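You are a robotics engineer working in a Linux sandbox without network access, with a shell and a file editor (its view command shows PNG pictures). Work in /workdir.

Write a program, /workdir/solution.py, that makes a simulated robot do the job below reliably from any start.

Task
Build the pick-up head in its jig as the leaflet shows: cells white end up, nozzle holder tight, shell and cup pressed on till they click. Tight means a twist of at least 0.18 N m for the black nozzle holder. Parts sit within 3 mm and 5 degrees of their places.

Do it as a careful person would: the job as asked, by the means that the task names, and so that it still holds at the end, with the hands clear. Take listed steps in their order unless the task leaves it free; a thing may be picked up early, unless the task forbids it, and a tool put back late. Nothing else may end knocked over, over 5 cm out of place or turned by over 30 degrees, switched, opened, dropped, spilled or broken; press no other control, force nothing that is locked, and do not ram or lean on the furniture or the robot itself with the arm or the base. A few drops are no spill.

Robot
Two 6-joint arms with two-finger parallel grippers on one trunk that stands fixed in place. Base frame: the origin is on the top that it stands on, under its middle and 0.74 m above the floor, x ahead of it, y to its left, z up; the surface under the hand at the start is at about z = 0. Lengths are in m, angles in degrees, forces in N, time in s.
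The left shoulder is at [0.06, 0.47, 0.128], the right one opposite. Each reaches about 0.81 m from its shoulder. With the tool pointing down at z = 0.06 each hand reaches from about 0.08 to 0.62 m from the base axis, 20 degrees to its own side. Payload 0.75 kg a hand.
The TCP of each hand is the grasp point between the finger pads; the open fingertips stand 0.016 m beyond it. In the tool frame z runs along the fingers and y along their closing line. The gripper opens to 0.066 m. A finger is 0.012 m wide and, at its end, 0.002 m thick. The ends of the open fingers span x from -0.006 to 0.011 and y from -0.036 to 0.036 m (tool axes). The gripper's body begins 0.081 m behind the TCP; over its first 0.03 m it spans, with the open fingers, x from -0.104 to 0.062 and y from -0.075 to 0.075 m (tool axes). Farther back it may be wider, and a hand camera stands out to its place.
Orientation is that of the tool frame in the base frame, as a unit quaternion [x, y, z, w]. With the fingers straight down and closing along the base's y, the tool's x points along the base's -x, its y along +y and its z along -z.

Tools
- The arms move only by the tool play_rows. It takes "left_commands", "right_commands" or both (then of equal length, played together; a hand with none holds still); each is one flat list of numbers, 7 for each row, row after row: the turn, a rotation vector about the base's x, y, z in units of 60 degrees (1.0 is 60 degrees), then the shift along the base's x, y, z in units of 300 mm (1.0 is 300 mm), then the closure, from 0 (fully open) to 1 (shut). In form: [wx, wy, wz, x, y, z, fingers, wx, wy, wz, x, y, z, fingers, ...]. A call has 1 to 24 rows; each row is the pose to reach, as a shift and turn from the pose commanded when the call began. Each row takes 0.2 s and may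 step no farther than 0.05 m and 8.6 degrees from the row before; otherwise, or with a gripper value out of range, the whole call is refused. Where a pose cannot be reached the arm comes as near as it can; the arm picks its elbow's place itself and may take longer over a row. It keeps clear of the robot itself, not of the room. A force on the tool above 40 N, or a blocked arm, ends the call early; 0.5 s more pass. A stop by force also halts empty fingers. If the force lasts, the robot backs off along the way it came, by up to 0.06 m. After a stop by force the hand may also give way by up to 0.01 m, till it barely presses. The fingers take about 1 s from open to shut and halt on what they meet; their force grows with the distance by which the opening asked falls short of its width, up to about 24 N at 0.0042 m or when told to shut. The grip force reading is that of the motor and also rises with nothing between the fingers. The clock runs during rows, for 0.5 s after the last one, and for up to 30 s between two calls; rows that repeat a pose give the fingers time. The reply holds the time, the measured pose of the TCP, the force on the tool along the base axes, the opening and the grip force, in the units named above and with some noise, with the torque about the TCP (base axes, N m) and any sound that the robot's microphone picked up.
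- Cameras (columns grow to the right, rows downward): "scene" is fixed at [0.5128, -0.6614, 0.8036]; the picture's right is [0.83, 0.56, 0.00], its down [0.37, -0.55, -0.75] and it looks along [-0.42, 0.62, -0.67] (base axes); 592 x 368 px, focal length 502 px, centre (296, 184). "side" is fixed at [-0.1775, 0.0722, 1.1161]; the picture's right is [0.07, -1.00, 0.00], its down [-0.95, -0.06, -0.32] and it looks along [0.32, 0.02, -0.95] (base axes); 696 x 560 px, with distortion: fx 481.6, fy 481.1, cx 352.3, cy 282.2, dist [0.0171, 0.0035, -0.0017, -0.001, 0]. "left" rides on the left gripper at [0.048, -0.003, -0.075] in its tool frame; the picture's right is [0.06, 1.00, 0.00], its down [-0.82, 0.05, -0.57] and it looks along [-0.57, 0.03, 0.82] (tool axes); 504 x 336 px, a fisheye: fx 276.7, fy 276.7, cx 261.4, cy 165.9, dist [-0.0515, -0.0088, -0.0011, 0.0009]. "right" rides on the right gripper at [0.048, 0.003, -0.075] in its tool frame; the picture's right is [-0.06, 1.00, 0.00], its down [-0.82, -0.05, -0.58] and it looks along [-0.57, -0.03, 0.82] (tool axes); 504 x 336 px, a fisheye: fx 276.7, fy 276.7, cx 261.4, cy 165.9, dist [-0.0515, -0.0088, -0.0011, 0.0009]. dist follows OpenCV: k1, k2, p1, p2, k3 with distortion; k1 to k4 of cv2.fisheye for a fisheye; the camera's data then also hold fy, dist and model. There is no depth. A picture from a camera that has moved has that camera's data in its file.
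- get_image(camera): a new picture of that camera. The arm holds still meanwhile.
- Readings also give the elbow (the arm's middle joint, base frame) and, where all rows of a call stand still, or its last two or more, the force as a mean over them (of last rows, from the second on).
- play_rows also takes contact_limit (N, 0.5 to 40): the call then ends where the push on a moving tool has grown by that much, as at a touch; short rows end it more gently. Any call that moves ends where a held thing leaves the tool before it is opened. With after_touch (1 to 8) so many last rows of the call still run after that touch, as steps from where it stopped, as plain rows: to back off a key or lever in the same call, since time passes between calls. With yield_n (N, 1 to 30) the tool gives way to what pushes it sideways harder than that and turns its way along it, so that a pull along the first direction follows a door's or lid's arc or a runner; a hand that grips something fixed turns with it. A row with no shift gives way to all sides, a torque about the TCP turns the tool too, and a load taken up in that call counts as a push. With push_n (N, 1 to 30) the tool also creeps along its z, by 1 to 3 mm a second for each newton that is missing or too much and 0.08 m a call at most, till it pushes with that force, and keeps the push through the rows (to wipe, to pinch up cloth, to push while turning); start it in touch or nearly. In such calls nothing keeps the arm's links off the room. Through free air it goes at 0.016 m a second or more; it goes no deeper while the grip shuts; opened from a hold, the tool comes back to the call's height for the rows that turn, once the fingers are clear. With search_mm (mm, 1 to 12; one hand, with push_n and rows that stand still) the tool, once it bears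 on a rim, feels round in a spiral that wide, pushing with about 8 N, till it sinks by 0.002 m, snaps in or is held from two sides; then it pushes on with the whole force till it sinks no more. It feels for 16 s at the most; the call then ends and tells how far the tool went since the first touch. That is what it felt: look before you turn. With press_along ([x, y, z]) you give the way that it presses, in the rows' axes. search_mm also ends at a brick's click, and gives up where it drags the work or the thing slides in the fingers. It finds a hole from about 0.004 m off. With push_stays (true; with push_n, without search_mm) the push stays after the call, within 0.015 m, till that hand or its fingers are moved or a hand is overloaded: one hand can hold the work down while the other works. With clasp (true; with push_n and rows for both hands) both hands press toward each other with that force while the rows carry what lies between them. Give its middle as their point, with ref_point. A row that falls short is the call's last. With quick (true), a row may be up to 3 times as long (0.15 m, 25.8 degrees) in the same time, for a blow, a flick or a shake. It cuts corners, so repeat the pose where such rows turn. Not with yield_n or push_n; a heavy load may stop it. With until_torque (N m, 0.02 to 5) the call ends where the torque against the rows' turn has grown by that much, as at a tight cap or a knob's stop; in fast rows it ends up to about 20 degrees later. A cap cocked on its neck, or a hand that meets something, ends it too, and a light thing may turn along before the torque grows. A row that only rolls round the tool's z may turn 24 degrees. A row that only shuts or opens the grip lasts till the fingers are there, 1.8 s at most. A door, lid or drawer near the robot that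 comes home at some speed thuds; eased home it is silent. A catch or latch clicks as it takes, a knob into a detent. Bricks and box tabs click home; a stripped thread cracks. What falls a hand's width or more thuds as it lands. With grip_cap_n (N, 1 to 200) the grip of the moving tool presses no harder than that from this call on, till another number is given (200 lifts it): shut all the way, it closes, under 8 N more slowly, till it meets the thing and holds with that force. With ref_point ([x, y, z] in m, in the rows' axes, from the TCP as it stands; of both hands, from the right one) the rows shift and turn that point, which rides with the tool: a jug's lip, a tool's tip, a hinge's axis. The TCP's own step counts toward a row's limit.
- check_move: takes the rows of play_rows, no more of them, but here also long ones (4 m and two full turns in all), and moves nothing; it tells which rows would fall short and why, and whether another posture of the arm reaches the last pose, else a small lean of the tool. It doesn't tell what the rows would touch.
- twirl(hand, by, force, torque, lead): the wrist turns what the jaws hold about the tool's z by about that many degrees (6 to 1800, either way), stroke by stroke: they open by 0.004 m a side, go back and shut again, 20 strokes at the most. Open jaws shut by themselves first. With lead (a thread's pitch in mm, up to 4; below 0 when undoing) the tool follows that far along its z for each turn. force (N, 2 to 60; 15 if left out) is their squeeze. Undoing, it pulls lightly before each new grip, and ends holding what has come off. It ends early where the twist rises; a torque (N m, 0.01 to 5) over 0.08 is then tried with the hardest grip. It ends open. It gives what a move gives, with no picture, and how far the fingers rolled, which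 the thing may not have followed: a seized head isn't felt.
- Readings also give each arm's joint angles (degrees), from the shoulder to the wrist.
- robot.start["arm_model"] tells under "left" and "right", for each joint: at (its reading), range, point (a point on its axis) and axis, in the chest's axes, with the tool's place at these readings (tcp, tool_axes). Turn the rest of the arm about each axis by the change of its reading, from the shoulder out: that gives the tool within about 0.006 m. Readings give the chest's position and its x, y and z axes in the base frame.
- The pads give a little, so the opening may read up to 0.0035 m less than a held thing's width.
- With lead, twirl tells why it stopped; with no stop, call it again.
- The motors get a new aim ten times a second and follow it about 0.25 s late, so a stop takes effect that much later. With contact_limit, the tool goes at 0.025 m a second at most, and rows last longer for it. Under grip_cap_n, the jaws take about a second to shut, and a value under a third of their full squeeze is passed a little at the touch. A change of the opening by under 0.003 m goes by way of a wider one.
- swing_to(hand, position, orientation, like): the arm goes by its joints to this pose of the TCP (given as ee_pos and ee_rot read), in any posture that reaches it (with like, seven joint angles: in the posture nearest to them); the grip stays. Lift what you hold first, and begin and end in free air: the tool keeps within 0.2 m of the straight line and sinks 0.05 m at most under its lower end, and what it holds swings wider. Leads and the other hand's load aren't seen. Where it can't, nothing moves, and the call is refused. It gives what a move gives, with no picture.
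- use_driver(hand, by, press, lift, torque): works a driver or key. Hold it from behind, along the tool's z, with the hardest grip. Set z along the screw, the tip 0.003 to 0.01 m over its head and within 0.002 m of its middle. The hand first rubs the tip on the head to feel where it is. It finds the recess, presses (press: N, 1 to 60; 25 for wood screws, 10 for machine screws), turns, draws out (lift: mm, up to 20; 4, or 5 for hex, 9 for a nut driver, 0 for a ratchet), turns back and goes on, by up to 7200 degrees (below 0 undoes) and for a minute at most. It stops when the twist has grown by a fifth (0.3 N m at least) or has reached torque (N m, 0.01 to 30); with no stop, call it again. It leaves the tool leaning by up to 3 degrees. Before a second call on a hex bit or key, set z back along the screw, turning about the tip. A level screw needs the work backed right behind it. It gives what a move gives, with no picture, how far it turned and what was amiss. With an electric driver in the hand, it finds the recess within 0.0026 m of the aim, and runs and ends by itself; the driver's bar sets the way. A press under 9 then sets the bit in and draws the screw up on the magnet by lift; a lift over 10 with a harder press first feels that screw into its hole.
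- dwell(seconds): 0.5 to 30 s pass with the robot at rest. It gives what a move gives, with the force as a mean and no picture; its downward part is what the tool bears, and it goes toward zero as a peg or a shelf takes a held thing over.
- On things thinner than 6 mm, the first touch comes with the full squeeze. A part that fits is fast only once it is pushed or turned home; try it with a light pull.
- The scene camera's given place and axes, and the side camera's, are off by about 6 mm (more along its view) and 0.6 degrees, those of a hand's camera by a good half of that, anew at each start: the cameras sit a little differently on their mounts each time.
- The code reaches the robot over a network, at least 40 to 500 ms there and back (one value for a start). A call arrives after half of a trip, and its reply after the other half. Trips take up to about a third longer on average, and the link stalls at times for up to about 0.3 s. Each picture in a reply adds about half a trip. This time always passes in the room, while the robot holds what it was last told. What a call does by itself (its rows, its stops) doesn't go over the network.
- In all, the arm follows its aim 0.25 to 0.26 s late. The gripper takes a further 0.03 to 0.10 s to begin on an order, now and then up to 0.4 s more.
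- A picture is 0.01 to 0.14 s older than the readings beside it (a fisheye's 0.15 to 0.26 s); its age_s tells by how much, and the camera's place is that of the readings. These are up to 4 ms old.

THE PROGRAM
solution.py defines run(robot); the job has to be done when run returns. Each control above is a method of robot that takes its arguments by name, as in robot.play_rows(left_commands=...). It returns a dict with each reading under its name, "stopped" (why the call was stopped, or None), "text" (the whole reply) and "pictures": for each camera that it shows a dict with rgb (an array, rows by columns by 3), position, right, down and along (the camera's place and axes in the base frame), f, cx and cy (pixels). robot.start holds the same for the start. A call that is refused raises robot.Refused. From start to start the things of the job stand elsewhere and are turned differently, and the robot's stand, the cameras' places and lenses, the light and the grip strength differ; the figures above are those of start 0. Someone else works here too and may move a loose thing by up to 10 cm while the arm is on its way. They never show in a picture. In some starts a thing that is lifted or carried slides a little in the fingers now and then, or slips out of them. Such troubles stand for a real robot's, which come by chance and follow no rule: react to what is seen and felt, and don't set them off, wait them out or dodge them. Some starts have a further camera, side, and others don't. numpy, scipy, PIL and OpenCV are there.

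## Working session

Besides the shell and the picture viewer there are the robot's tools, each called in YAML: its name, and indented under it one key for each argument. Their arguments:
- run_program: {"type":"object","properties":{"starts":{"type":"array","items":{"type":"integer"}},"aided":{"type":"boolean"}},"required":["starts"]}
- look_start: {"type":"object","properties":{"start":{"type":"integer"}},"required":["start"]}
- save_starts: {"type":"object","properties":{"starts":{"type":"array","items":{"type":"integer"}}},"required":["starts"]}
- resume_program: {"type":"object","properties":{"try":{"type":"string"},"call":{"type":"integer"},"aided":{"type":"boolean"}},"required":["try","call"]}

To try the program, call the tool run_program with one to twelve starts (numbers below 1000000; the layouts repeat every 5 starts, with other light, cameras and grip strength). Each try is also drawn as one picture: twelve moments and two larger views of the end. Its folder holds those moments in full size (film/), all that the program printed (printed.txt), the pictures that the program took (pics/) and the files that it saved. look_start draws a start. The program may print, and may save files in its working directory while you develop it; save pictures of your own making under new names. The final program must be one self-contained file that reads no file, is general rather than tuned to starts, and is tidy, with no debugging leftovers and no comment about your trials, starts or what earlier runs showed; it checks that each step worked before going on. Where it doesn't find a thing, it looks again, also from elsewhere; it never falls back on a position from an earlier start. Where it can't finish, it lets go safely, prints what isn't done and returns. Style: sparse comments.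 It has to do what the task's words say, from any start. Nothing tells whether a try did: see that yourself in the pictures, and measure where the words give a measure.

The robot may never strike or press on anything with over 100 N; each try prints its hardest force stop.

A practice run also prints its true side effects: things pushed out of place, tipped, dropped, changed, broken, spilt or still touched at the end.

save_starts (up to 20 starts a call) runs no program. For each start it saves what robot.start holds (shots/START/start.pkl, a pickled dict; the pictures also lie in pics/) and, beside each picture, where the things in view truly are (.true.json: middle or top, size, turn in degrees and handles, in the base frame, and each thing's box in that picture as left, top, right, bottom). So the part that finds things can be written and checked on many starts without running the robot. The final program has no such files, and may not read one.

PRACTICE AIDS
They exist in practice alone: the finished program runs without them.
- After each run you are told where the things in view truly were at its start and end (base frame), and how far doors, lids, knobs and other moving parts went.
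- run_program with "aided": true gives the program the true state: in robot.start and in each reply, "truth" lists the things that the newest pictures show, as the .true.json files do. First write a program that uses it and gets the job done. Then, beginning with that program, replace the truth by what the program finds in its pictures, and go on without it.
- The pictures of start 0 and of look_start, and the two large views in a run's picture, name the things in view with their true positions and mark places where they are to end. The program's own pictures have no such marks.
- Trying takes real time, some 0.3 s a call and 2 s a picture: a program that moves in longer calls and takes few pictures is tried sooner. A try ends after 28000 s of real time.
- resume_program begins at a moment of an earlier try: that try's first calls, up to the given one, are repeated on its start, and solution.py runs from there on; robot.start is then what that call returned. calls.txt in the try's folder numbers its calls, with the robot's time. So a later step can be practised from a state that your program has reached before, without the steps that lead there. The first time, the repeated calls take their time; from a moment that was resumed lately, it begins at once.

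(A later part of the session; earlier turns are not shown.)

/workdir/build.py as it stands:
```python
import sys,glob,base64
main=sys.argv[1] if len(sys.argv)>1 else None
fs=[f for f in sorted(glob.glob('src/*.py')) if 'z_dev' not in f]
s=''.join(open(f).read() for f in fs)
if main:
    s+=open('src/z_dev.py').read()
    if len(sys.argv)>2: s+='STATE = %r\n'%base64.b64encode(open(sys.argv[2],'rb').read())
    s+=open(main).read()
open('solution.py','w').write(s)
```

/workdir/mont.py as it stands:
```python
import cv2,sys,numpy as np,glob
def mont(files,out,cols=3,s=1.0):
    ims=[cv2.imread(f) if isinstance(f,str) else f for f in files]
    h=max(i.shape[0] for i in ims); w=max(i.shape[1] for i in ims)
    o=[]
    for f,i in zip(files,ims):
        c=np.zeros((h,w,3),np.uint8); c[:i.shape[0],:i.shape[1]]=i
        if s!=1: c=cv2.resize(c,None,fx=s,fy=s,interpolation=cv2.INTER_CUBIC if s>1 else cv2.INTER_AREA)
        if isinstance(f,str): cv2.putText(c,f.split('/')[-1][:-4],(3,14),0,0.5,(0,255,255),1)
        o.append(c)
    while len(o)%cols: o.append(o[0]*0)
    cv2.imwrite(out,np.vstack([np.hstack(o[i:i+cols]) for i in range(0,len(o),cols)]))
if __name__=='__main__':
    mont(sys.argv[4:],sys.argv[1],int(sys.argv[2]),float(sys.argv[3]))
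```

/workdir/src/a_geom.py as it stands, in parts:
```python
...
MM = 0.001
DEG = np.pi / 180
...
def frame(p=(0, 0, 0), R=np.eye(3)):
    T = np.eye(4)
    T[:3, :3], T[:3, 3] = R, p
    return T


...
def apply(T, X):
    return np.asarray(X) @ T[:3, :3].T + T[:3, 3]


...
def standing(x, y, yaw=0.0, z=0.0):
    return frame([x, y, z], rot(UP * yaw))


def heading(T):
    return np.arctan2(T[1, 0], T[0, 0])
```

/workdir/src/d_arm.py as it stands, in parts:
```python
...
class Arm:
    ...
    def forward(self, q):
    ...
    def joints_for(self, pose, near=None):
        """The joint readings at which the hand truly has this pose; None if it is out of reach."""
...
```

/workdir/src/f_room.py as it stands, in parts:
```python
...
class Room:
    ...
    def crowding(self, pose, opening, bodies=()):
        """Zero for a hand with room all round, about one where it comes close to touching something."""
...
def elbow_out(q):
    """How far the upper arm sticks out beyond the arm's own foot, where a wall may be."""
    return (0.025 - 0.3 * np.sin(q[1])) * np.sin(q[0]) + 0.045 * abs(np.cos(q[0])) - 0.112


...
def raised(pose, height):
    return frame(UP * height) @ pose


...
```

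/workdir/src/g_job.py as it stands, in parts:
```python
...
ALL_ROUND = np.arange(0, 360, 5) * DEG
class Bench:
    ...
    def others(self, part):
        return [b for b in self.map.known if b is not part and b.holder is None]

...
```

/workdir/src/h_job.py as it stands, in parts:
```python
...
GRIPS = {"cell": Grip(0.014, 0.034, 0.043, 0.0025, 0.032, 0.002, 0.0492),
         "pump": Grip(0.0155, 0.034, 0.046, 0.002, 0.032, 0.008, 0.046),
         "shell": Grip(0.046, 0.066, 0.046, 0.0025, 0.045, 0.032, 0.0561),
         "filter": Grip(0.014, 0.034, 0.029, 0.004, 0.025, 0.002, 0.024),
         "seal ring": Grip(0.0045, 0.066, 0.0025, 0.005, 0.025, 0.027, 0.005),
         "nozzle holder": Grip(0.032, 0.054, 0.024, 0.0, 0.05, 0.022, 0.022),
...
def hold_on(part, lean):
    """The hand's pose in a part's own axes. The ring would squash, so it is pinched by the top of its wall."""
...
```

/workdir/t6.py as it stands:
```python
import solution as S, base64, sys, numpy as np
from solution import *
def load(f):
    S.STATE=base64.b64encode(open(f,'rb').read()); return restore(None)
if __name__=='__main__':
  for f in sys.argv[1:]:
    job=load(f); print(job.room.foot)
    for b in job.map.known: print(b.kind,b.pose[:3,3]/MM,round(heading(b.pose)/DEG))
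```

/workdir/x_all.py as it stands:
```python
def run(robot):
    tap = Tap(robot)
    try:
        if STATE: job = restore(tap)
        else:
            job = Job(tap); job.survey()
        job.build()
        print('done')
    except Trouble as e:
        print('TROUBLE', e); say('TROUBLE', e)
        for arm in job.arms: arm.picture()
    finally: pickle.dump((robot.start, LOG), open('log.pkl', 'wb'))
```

View /workdir/v/lay.png

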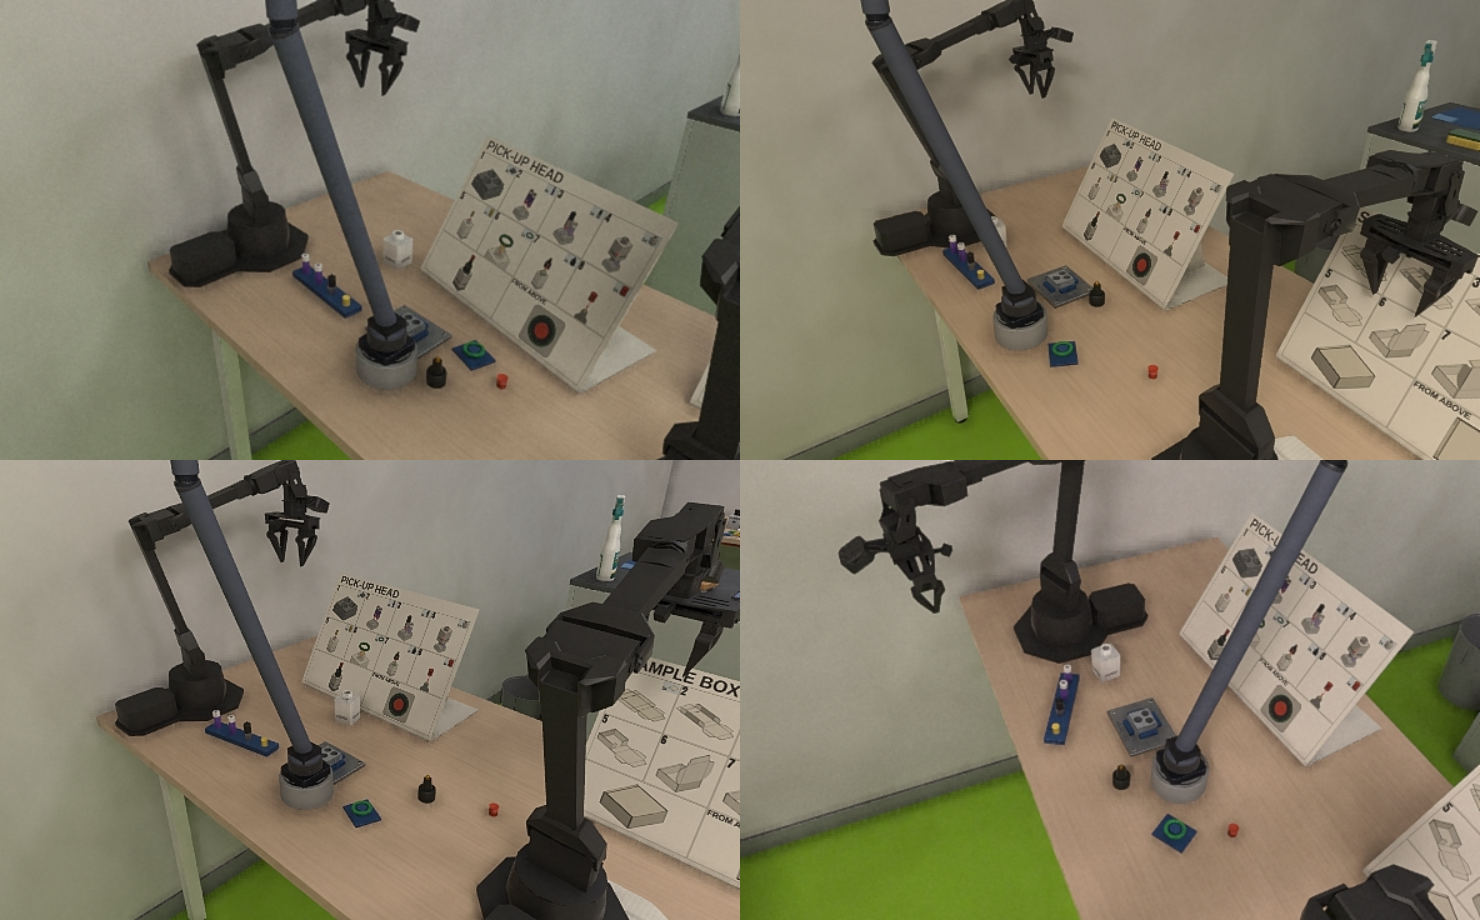

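```bash
cd /workdir; python3 - <<'E'
import pickle,collections,re
for r in ('035_start2','035_start4'):
    st,L=pickle.load(open(f'runs/{r}/log.pkl','rb'))
    seen=collections.Counter()
    for i,(n,k,o) in enumerate(L):
        t=' / '.join(l for l in o['text'].split('\n') if not l.startswith(('left_','right_','chest','t:')))
        key=re.sub(r'[-0-9.]+','#',t)[:150]
        if not seen[key]: print(r,i,n,o['stopped'],'|',t[:400])
        seen[key]+=1
    print([k for k in L[-1][2]])
E
python3 mont.py v/m.jpg 2 0.7 runs/035_start3/o046.jpg runs/035_start3/o047.jpg runs/035_start3/o048.jpg runs/035_start3/o049.jpg; grep -n "look4[5-9]\|look5\|pick" runs/035_start3/say.txt | cut -c1-220
```

```text
035_start2 0 swing_to None | 
035_start2 2 play_rows None | left joints allow a turn about the tool's z of: [160.0, -180.0]
035_start2 3 play_rows None | right joints allow a turn about the tool's z of: [170.0, -170.0]
035_start2 7 get_image None | taken
035_start2 115 play_rows None | left hand out of reach, approached as far as the arm can: row 3 (row 3: the arm would meet the robot's body; short by 0.004 m and 0.0 degrees) / left joints allow a turn about the tool's z of: [170.0, -170.0]
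['stopped', 'text', 't', 'left_ee_pos', 'left_ee_rot', 'left_wrist_force', 'left_mean force', 'left_wrist_torque', 'left_opening', 'left_grip_force', 'left_joint angles', 'left_elbow', 'right_ee_pos', 'right_ee_rot', 'right_wrist_force', 'right_mean force', 'right_wrist_torque', 'right_opening', 'right_grip_force', 'right_joint angles', 'right_elbow', "left joints allow a turn about the tool's z of", 'chest position', 'chest axes', 'truth', 'pictures']
035_start4 0 swing_to None | 
035_start4 2 play_rows None | left joints allow a turn about the tool's z of: [170.0, -170.0]
035_start4 4 play_rows None | right joints allow a turn about the tool's z of: [150.0, -190.0]
035_start4 8 get_image None | taken
035_start4 215 play_rows None | right joints allow a turn about the tool's z of: [250.0, -90.0] / heard: snap
035_start4 291 play_rows None | left hand out of reach, approached as far as the arm can: row 4 (row 4: the arm would meet the robot's body; short by 0.022 m and 2.0 degrees) / left joints allow a turn about the tool's z of: [0.0, -150.0]
['stopped', 'text', 't', 'left_ee_pos', 'left_ee_rot', 'left_wrist_force', 'left_wrist_torque', 'left_opening', 'left_grip_force', 'left_joint angles', 'left_elbow', 'left hand out of reach, approached as far as the arm can', 'right_ee_pos', 'right_ee_rot', 'right_wrist_force', 'right_wrist_torque', 'right_opening', 'right_grip_force', 'right_joint angles', 'right_elbow', "left joints allow a turn about the tool's z of", 'chest position', 'chest axes', 'truth', 'pictures']
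2:pick cell left 0.6 lean 11.999999999999986 yaw 251.7045818019965
46:pick cell left 1.29 lean 19.999999999999993 yaw 241.57530865169014
96:pick pump left 1.08 lean 0.0 yaw 291.69506607852975
144:pick shell left 0.2 lean 0.0 yaw 285.7411736395867
152:pick shell left 0.15 lean 0.0 yaw 285.7751699814578
160:pick shell left 0.15 lean 0.0 yaw 285.7465255405584
162: look45 c192 [ 0.09  0.17 -0.19  0.05 -0.03 -0.05] jig:0.81 shel:0.52 
169: look46 c198 [ 0.04 -0.   -0.11  0.01 -0.04  0.03] jig:0.83 shel:0.39 
170:pick shell left 0.15 lean 0.0 yaw 285.76948083539605
171: look47 c200 [-0.09 -0.06  0.13 -0.02  0.09  0.04] jig:0.76 shel:0.57 
172: look48 c202 [-0.06 -0.1  -0.05  0.05 -0.02  0.01] jig:0.77 shel:0.53 
179: look49 c208 [-0.04  0.23 -0.16  0.01 -0.07 -0.07] jig:0.71 shel:0.45 
180:pick shell left 0.15 lean 0.0 yaw 285.7642577976409
181: look50 c210 [ 0.15 -0.26  0.29 -0.12  0.04  0.11] jig:0.80 shel:0.57 pump:0.20 
182: look51 c212 [-0.2  -0.01 -0.23  0.06 -0.04 -0.02] jig:0.75 shel:0.53 
187: look52 c216 [-0.06  0.24 -0.11  0.01 -0.06 -0.08] jig:0.78 shel:0.44 
188:pick shell left 0.15 lean 0.0 yaw 285.7495072373806
189: look53 c218 [-0.08  0.11  0.36 -0.05  0.16  0.04] jig:0.81 shel:0.55 pump:0.92 cell:0.27 
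190: look54 c220 [ 0.26 -0.11 -0.15  0.07 -0.07  0.  ] jig:0.79 shel:0.55 
195: look55 c224 [-0.11  0.16  0.02 -0.01 -0.02 -0.05] jig:0.90 shel:0.42 
196:TROUBLE the shell could not be picked up
```

View /workdir/v/m.jpg

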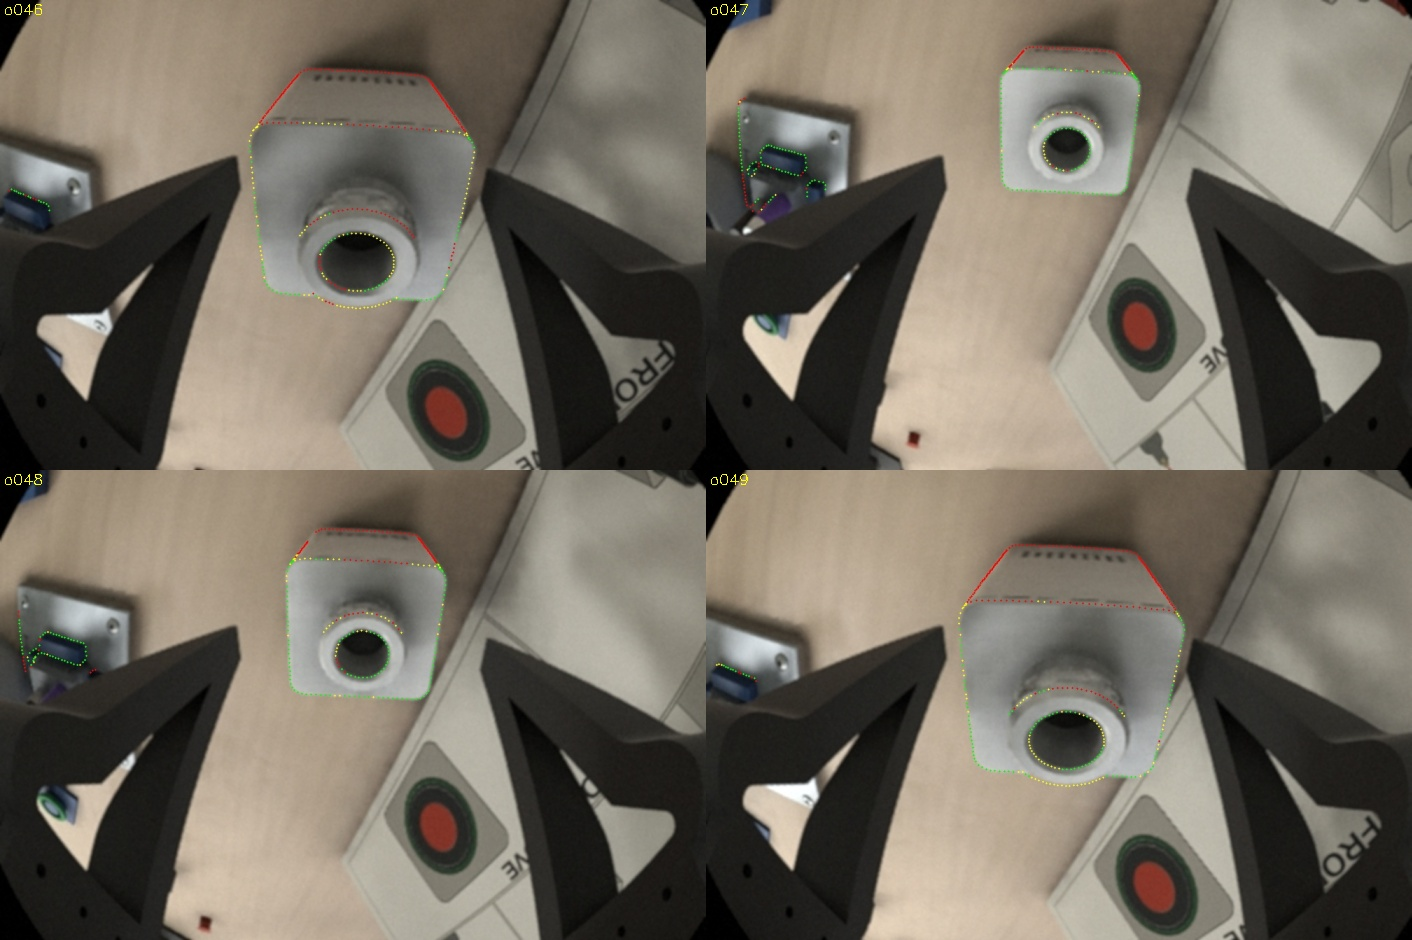

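```bash
cd /workdir; python3 build.py x_all.py; ls runs/035_start2/*.pkl runs/035_start4/*.pkl; cat > t19.py <<'E'
from t6 import *
FB=np.array([(4,0,12,11),(3,3,-8,17),(0,5,-30,24),(1,7,-54,33)])*MM
HB=np.array([(-3,53,-91,30),(-94,8,-114,23),(-55,1,-118,22),(54,5,-84,11),(2,0,-214,33)])*MM
DR=np.array([(50,470,0,105,85),(78,470,0,99,81),(-53,470,46,60,94),(0,0,0,48,54)])*MM
def clearance(arm,q,opening,parts=False):
    B=np.vstack([FB+[0,opening/2,0,0],HB]); B=np.vstack([B,B*[1,-1,1,1]])
    X=apply(arm.forward(q)[0],B[:,:3])*[1,arm.side,1]
    side=np.hypot((abs(X[:,None,0]-DR[:,0])-DR[:,2]).clip(0),X[:,None,1]-DR[:,1])-DR[:,3]; top=X[:,None,2]-DR[:,4]
    d=np.hypot(side.clip(0),top.clip(0))+np.maximum(side,top).clip(None,0)
    a,b=np.array([17,0,54])*MM,np.array([-142,0,500])*MM
    t=((X-a)@(b-a)/((b-a)@(b-a))).clip(0,1); m=np.linalg.norm(X-a-t[:,None]*(b-a),axis=1)-.017
    o=np.c_[d,m]-B[:,3:]
    return o if parts else o.min()
if __name__=='__main__':
  job=load('runs/035_start2/state_1.pkl'); arm=job.arms[0]
  for part,ops in ((job.parts[1],(0.034,0.024)),(job.shell,(0.066,0.058))):
    print(part.kind,part.pose[:3,3]/MM,heading(part.pose)/DEG)
    g=GRIPS[part.kind]
    for op in ops:
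      for dz,dx in ((0,0),(0,-.004),(0,.004),(.008,0),(0,.012),(0,-.012)):
        if abs(dx)>.01 and part.kind=='cell': continue
        res=[]
        for lean in np.arange(-44,45,4)*DEG:
          for turn in (ALL_ROUND[::2] if part.kind=='cell' else ALL_ROUND[::18]):
            pose=part.pose@standing(0,0,turn,dz)@frame([dx,0,0])@hold_on(part,lean)
            q=arm.joints_for(pose)
            if q is None: continue
            q2=arm.joints_for(raised(pose,g.lift),q)
            if q2 is None: continue
            res.append((min(clearance(arm,q,op),clearance(arm,q2,op))/MM,max(elbow_out(q),elbow_out(q2))/MM,lean/DEG,(heading(pose)/DEG+360)%360-180))
        res=np.array(res); ok=res[res[:,1]<0]
        print(op,dz,dx,'best',ok[ok[:,0].argmax()] if len(ok) else None,'| ignoring wall',res[res[:,0].argmax()])
E
python3 t19.py
```

```text
runs/035_start2/log.pkl
runs/035_start2/state_0.pkl
runs/035_start2/state_1.pkl
runs/035_start4/log.pkl
runs/035_start4/state_0.pkl
runs/035_start4/state_1.pkl
runs/035_start4/state_2.pkl
runs/035_start4/state_3.pkl
runs/035_start4/state_4.pkl
runs/035_start4/state_5.pkl
cell [ 16.94 337.35   4.15] 91.97968071755602
0.034 0 0 best [   4.43  -52.23   44.   -158.38] | ignoring wall [   4.43  -52.23   44.   -158.38]
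0.034 0 -0.004 best [  6.9  -57.39 -44.    31.64] | ignoring wall [  6.9  -57.39 -44.    31.64]
0.034 0 0.004 best [   6.82  -54.46   44.   -158.38] | ignoring wall [   6.82  -54.46   44.   -158.38]
0.034 0.008 0 best [  4.61 -49.85 -44.    31.64] | ignoring wall [  4.61 -49.85 -44.    31.64]
0.024 0 0 best [   8.65  -52.23   44.   -158.38] | ignoring wall [   8.65  -52.23   44.   -158.38]
0.024 0 -0.004 best [ 10.8  -57.39 -44.    31.64] | ignoring wall [ 10.8  -57.39 -44.    31.64]
0.024 0 0.004 best [  10.97  -54.46   44.   -158.38] | ignoring wall [  10.97  -54.46   44.   -158.38]
0.024 0.008 0 best [  8.61 -49.85 -44.    31.64] | ignoring wall [  8.61 -49.85 -44.    31.64]
shell [118.32 333.31  -0.01] 80.42543028972639
0.066 0 0 best [  5.58 -72.51 -44.    80.45] | ignoring wall [  5.58 -72.51 -44.    80.45]
0.066 0 -0.004 best [  9.31 -76.   -44.    80.45] | ignoring wall [  9.31 -76.   -44.    80.45]
0.066 0 0.004 best [  7.82 -81.75  44.   -99.55] | ignoring wall [  7.82 -81.75  44.   -99.55]
0.066 0.008 0 best [  5.59 -66.68 -44.    80.45] | ignoring wall [  5.59 -66.68 -44.    80.45]
0.066 0 0.012 best [ 15.3  -88.61  44.   -99.55] | ignoring wall [ 15.3  -88.61  44.   -99.55]
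0.066 0 -0.012 best [ 16.8  -82.94 -44.    80.45] | ignoring wall [ 16.8  -82.94 -44.    80.45]
0.058 0 0 best [  7.35 -72.51 -44.    80.45] | ignoring wall [  7.35 -72.51 -44.    80.45]
0.058 0 -0.004 best [ 11.02 -76.   -44.    80.45] | ignoring wall [ 11.02 -76.   -44.    80.45]
0.058 0 0.004 best [  9.55 -81.75  44.   -99.55] | ignoring wall [  9.55 -81.75  44.   -99.55]
0.058 0.008 0 best [  7.35 -66.68 -44.    80.45] | ignoring wall [  7.35 -66.68 -44.    80.45]
0.058 0 0.012 best [ 16.94 -88.61  44.   -99.55] | ignoring wall [ 16.94 -88.61  44.   -99.55]
0.058 0 -0.012 best [ 18.43 -82.94 -44.    80.45] | ignoring wall [ 18.43 -82.94 -44.    80.45]
```

```bash
cd /workdir; cat > t20.py <<'E'
from t19 import *
job=load('runs/035_start2/state_1.pkl'); arm=job.arms[0]
for part,op in ((job.parts[1],0.024),(job.shell,0.058)):
    g=GRIPS[part.kind]
    for lean in np.array([-52,-44,-36,-28,-20,-12,0,12,20,28,36,44,52])*DEG:
        res=[]
        for turn in (ALL_ROUND[::2] if part.kind=='cell' else ALL_ROUND[::18]):
            pose=part.pose@standing(0,0,turn)@hold_on(part,lean)
            q=arm.joints_for(pose)
            if q is None: continue
            q2=arm.joints_for(raised(pose,g.lift),q)
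            if q2 is None: continue
            o=clearance(arm,q,op,True)
            res.append((clearance(arm,q,op)/MM,clearance(arm,q2,op)/MM,max(elbow_out(q),elbow_out(q2))/MM,(heading(pose)/DEG+360)%360-180,o.argmin()//5%9,o.argmin()%5,q[2]/DEG,q[4]/DEG,job.room.crowding(pose,op,job.others(part))))
        res=np.array(res); ok=res[res[:,2]<0]
        print(part.kind,lean/DEG,ok[ok[:,:2].min(1).argmax()] if len(ok) else None)
print(arm.limits/DEG)
E
python3 t20.py
```

```text
cell -52.0 [ 11.21  11.73 -70.77  21.51   1.     0.   137.77  89.16   0.  ]
cell -44.0 [  8.64   8.23 -54.91  31.64   0.     0.   138.53  86.     0.  ]
cell -36.0 [  6.03   6.91 -29.26  31.73   2.     0.   141.52  81.25   0.  ]
cell -28.0 [  3.17   4.42  -6.45  41.81   2.     0.   143.54  77.35   0.  ]
cell -20.0 None
cell -12.0 None
cell 0.0 None
cell 12.0 None
cell 20.0 None
cell 28.0 [   3.11    4.19   -7.34 -148.21    1.      0.    144.07   76.07    0.  ]
cell 36.0 [   5.93    7.88  -28.2  -158.29    1.      0.    142.68   79.57    0.  ]
cell 44.0 [   8.65    9.58  -52.23 -158.38    1.      0.    139.93   84.13    0.  ]
cell 52.0 [  11.12   11.35  -74.76 -158.49    1.      0.    137.3    88.66    0.  ]
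shell -52.0 [-18.67  -3.67 -61.8  170.38   0.     1.   138.02  88.     0.  ]
shell -44.0 [  7.35  10.62 -72.51  80.45   0.     1.   135.75  86.96   0.  ]
shell -36.0 [  6.37   8.54 -40.26  80.44   0.     1.   138.97  81.88   0.  ]
shell -28.0 [  5.48   6.72  -7.96  80.44   0.     1.   142.36  76.77   0.  ]
shell -20.0 None
shell -12.0 None
shell 0.0 None
shell 12.0 None
shell 20.0 None
shell 28.0 [  3.53   5.79 -13.79 -99.56   0.     1.   141.73  76.39   0.  ]
shell 36.0 [  4.64   8.26 -46.13 -99.56   0.     1.   138.37  81.48   0.  ]
shell 44.0 [  5.89  10.93 -78.3  -99.55   0.     1.   135.18  86.54   0.  ]
shell 52.0 [   7.28   13.72 -109.77  -99.55    0.      1.    132.19   91.52    0.  ]
[[-175.  175.]
 [-104.   70.]
 [   2.  178.]
 [-175.  175.]
 [-105.  126.]
 [-175.  175.]]
```

```bash
cd /workdir; python3 - <<'E'
import pickle,numpy as np
np.set_printoptions(suppress=True,precision=1,linewidth=200)
for r,a,b in (('035_start2',113,121),('035_start4',290,293)):
    st,L=pickle.load(open(f'runs/{r}/log.pkl','rb'))
    for i in range(a,min(b,len(L))):
        n,k,o=L[i]
        t=' / '.join(l for l in o['text'].split('\n') if 'reach' in l)
        rows=np.reshape(k.get('left_commands',[0]*7),(-1,7))
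        print(r,i,n,len(rows),'t',o.get('t'),'last',rows[-1,3:6]*300,'pos',np.array(o.get('left_ee_pos',[0]))*1000,t[:600])
E
grep -n "" runs/035_start2/calls.txt | sed -n 112,120p | cut -c1-200
```

```text
035_start2 113 play_rows 10 t 165.1 last [-120.2  180.8   -4.6] pos [ 36.7 342.9 105.2] 
035_start2 114 get_image 1 t None last [0 0 0] pos [0] 
035_start2 115 play_rows 5 t 166.6 last [ -0.8  -2.2 -24.1] pos [ 34.4 340.6 100.5] left hand out of reach, approached as far as the arm can: row 3 (row 3: the arm would meet the robot's body; short by 0.004 m and 0.0 degrees)
035_start2 116 get_image 1 t None last [0 0 0] pos [0] 
035_start2 117 play_rows 6 t 167.7 last [  0.7   0.2 -24.9] pos [ 33.9 340.3  99.6] left hand out of reach, approached as far as the arm can: row 1 (row 1: the arm would meet the robot's body; short by 0.005 m and 0.0 degrees)
035_start2 118 play_rows 6 t 168.5 last [  1.    0.4 -24.1] pos [ 33.9 340.3  99.5] left hand out of reach, approached as far as the arm can: row 1 (row 1: the arm would meet the robot's body; short by 0.005 m and 0.0 degrees)
035_start2 119 play_rows 6 t 169.3 last [  1.    0.4 -24. ] pos [ 33.9 340.4  99.4] left hand out of reach, approached as far as the arm can: row 1 (row 1: the arm would meet the robot's body; short by 0.004 m and 0.0 degrees)
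035_start2 120 play_rows 6 t 170.1 last [  1.    0.3 -24. ] pos [ 33.9 340.5  99.4] left hand out of reach, approached as far as the arm can: row 1 (row 1: the arm would meet the robot's body; short by 0.004 m and 0.0 degrees)
035_start4 290 play_rows 20 t 406.1 last [ 65.6 -64.5  78.8] pos [101.   33.1 136.5] 
035_start4 291 play_rows 8 t 407.5 last [-104.5 -163.1    0.1] pos [ 52.9 -44.7 125. ] left hand out of reach, approached as far as the arm can: row 4 (row 4: the arm would meet the robot's body; short by 0.022 m and 2.0 degrees)
035_start4 292 get_image 1 t None last [0 0 0] pos [0] 
112:112 157.9 s play_rows
113:113 157.9 s get_image
114:114 165.1 s play_rows
115:115 165.2 s get_image
116:116 166.6 s play_rows
117:117 166.7 s get_image
118:118 167.7 s play_rows
119:119 168.5 s play_rows
120:120 169.3 s play_rows
```

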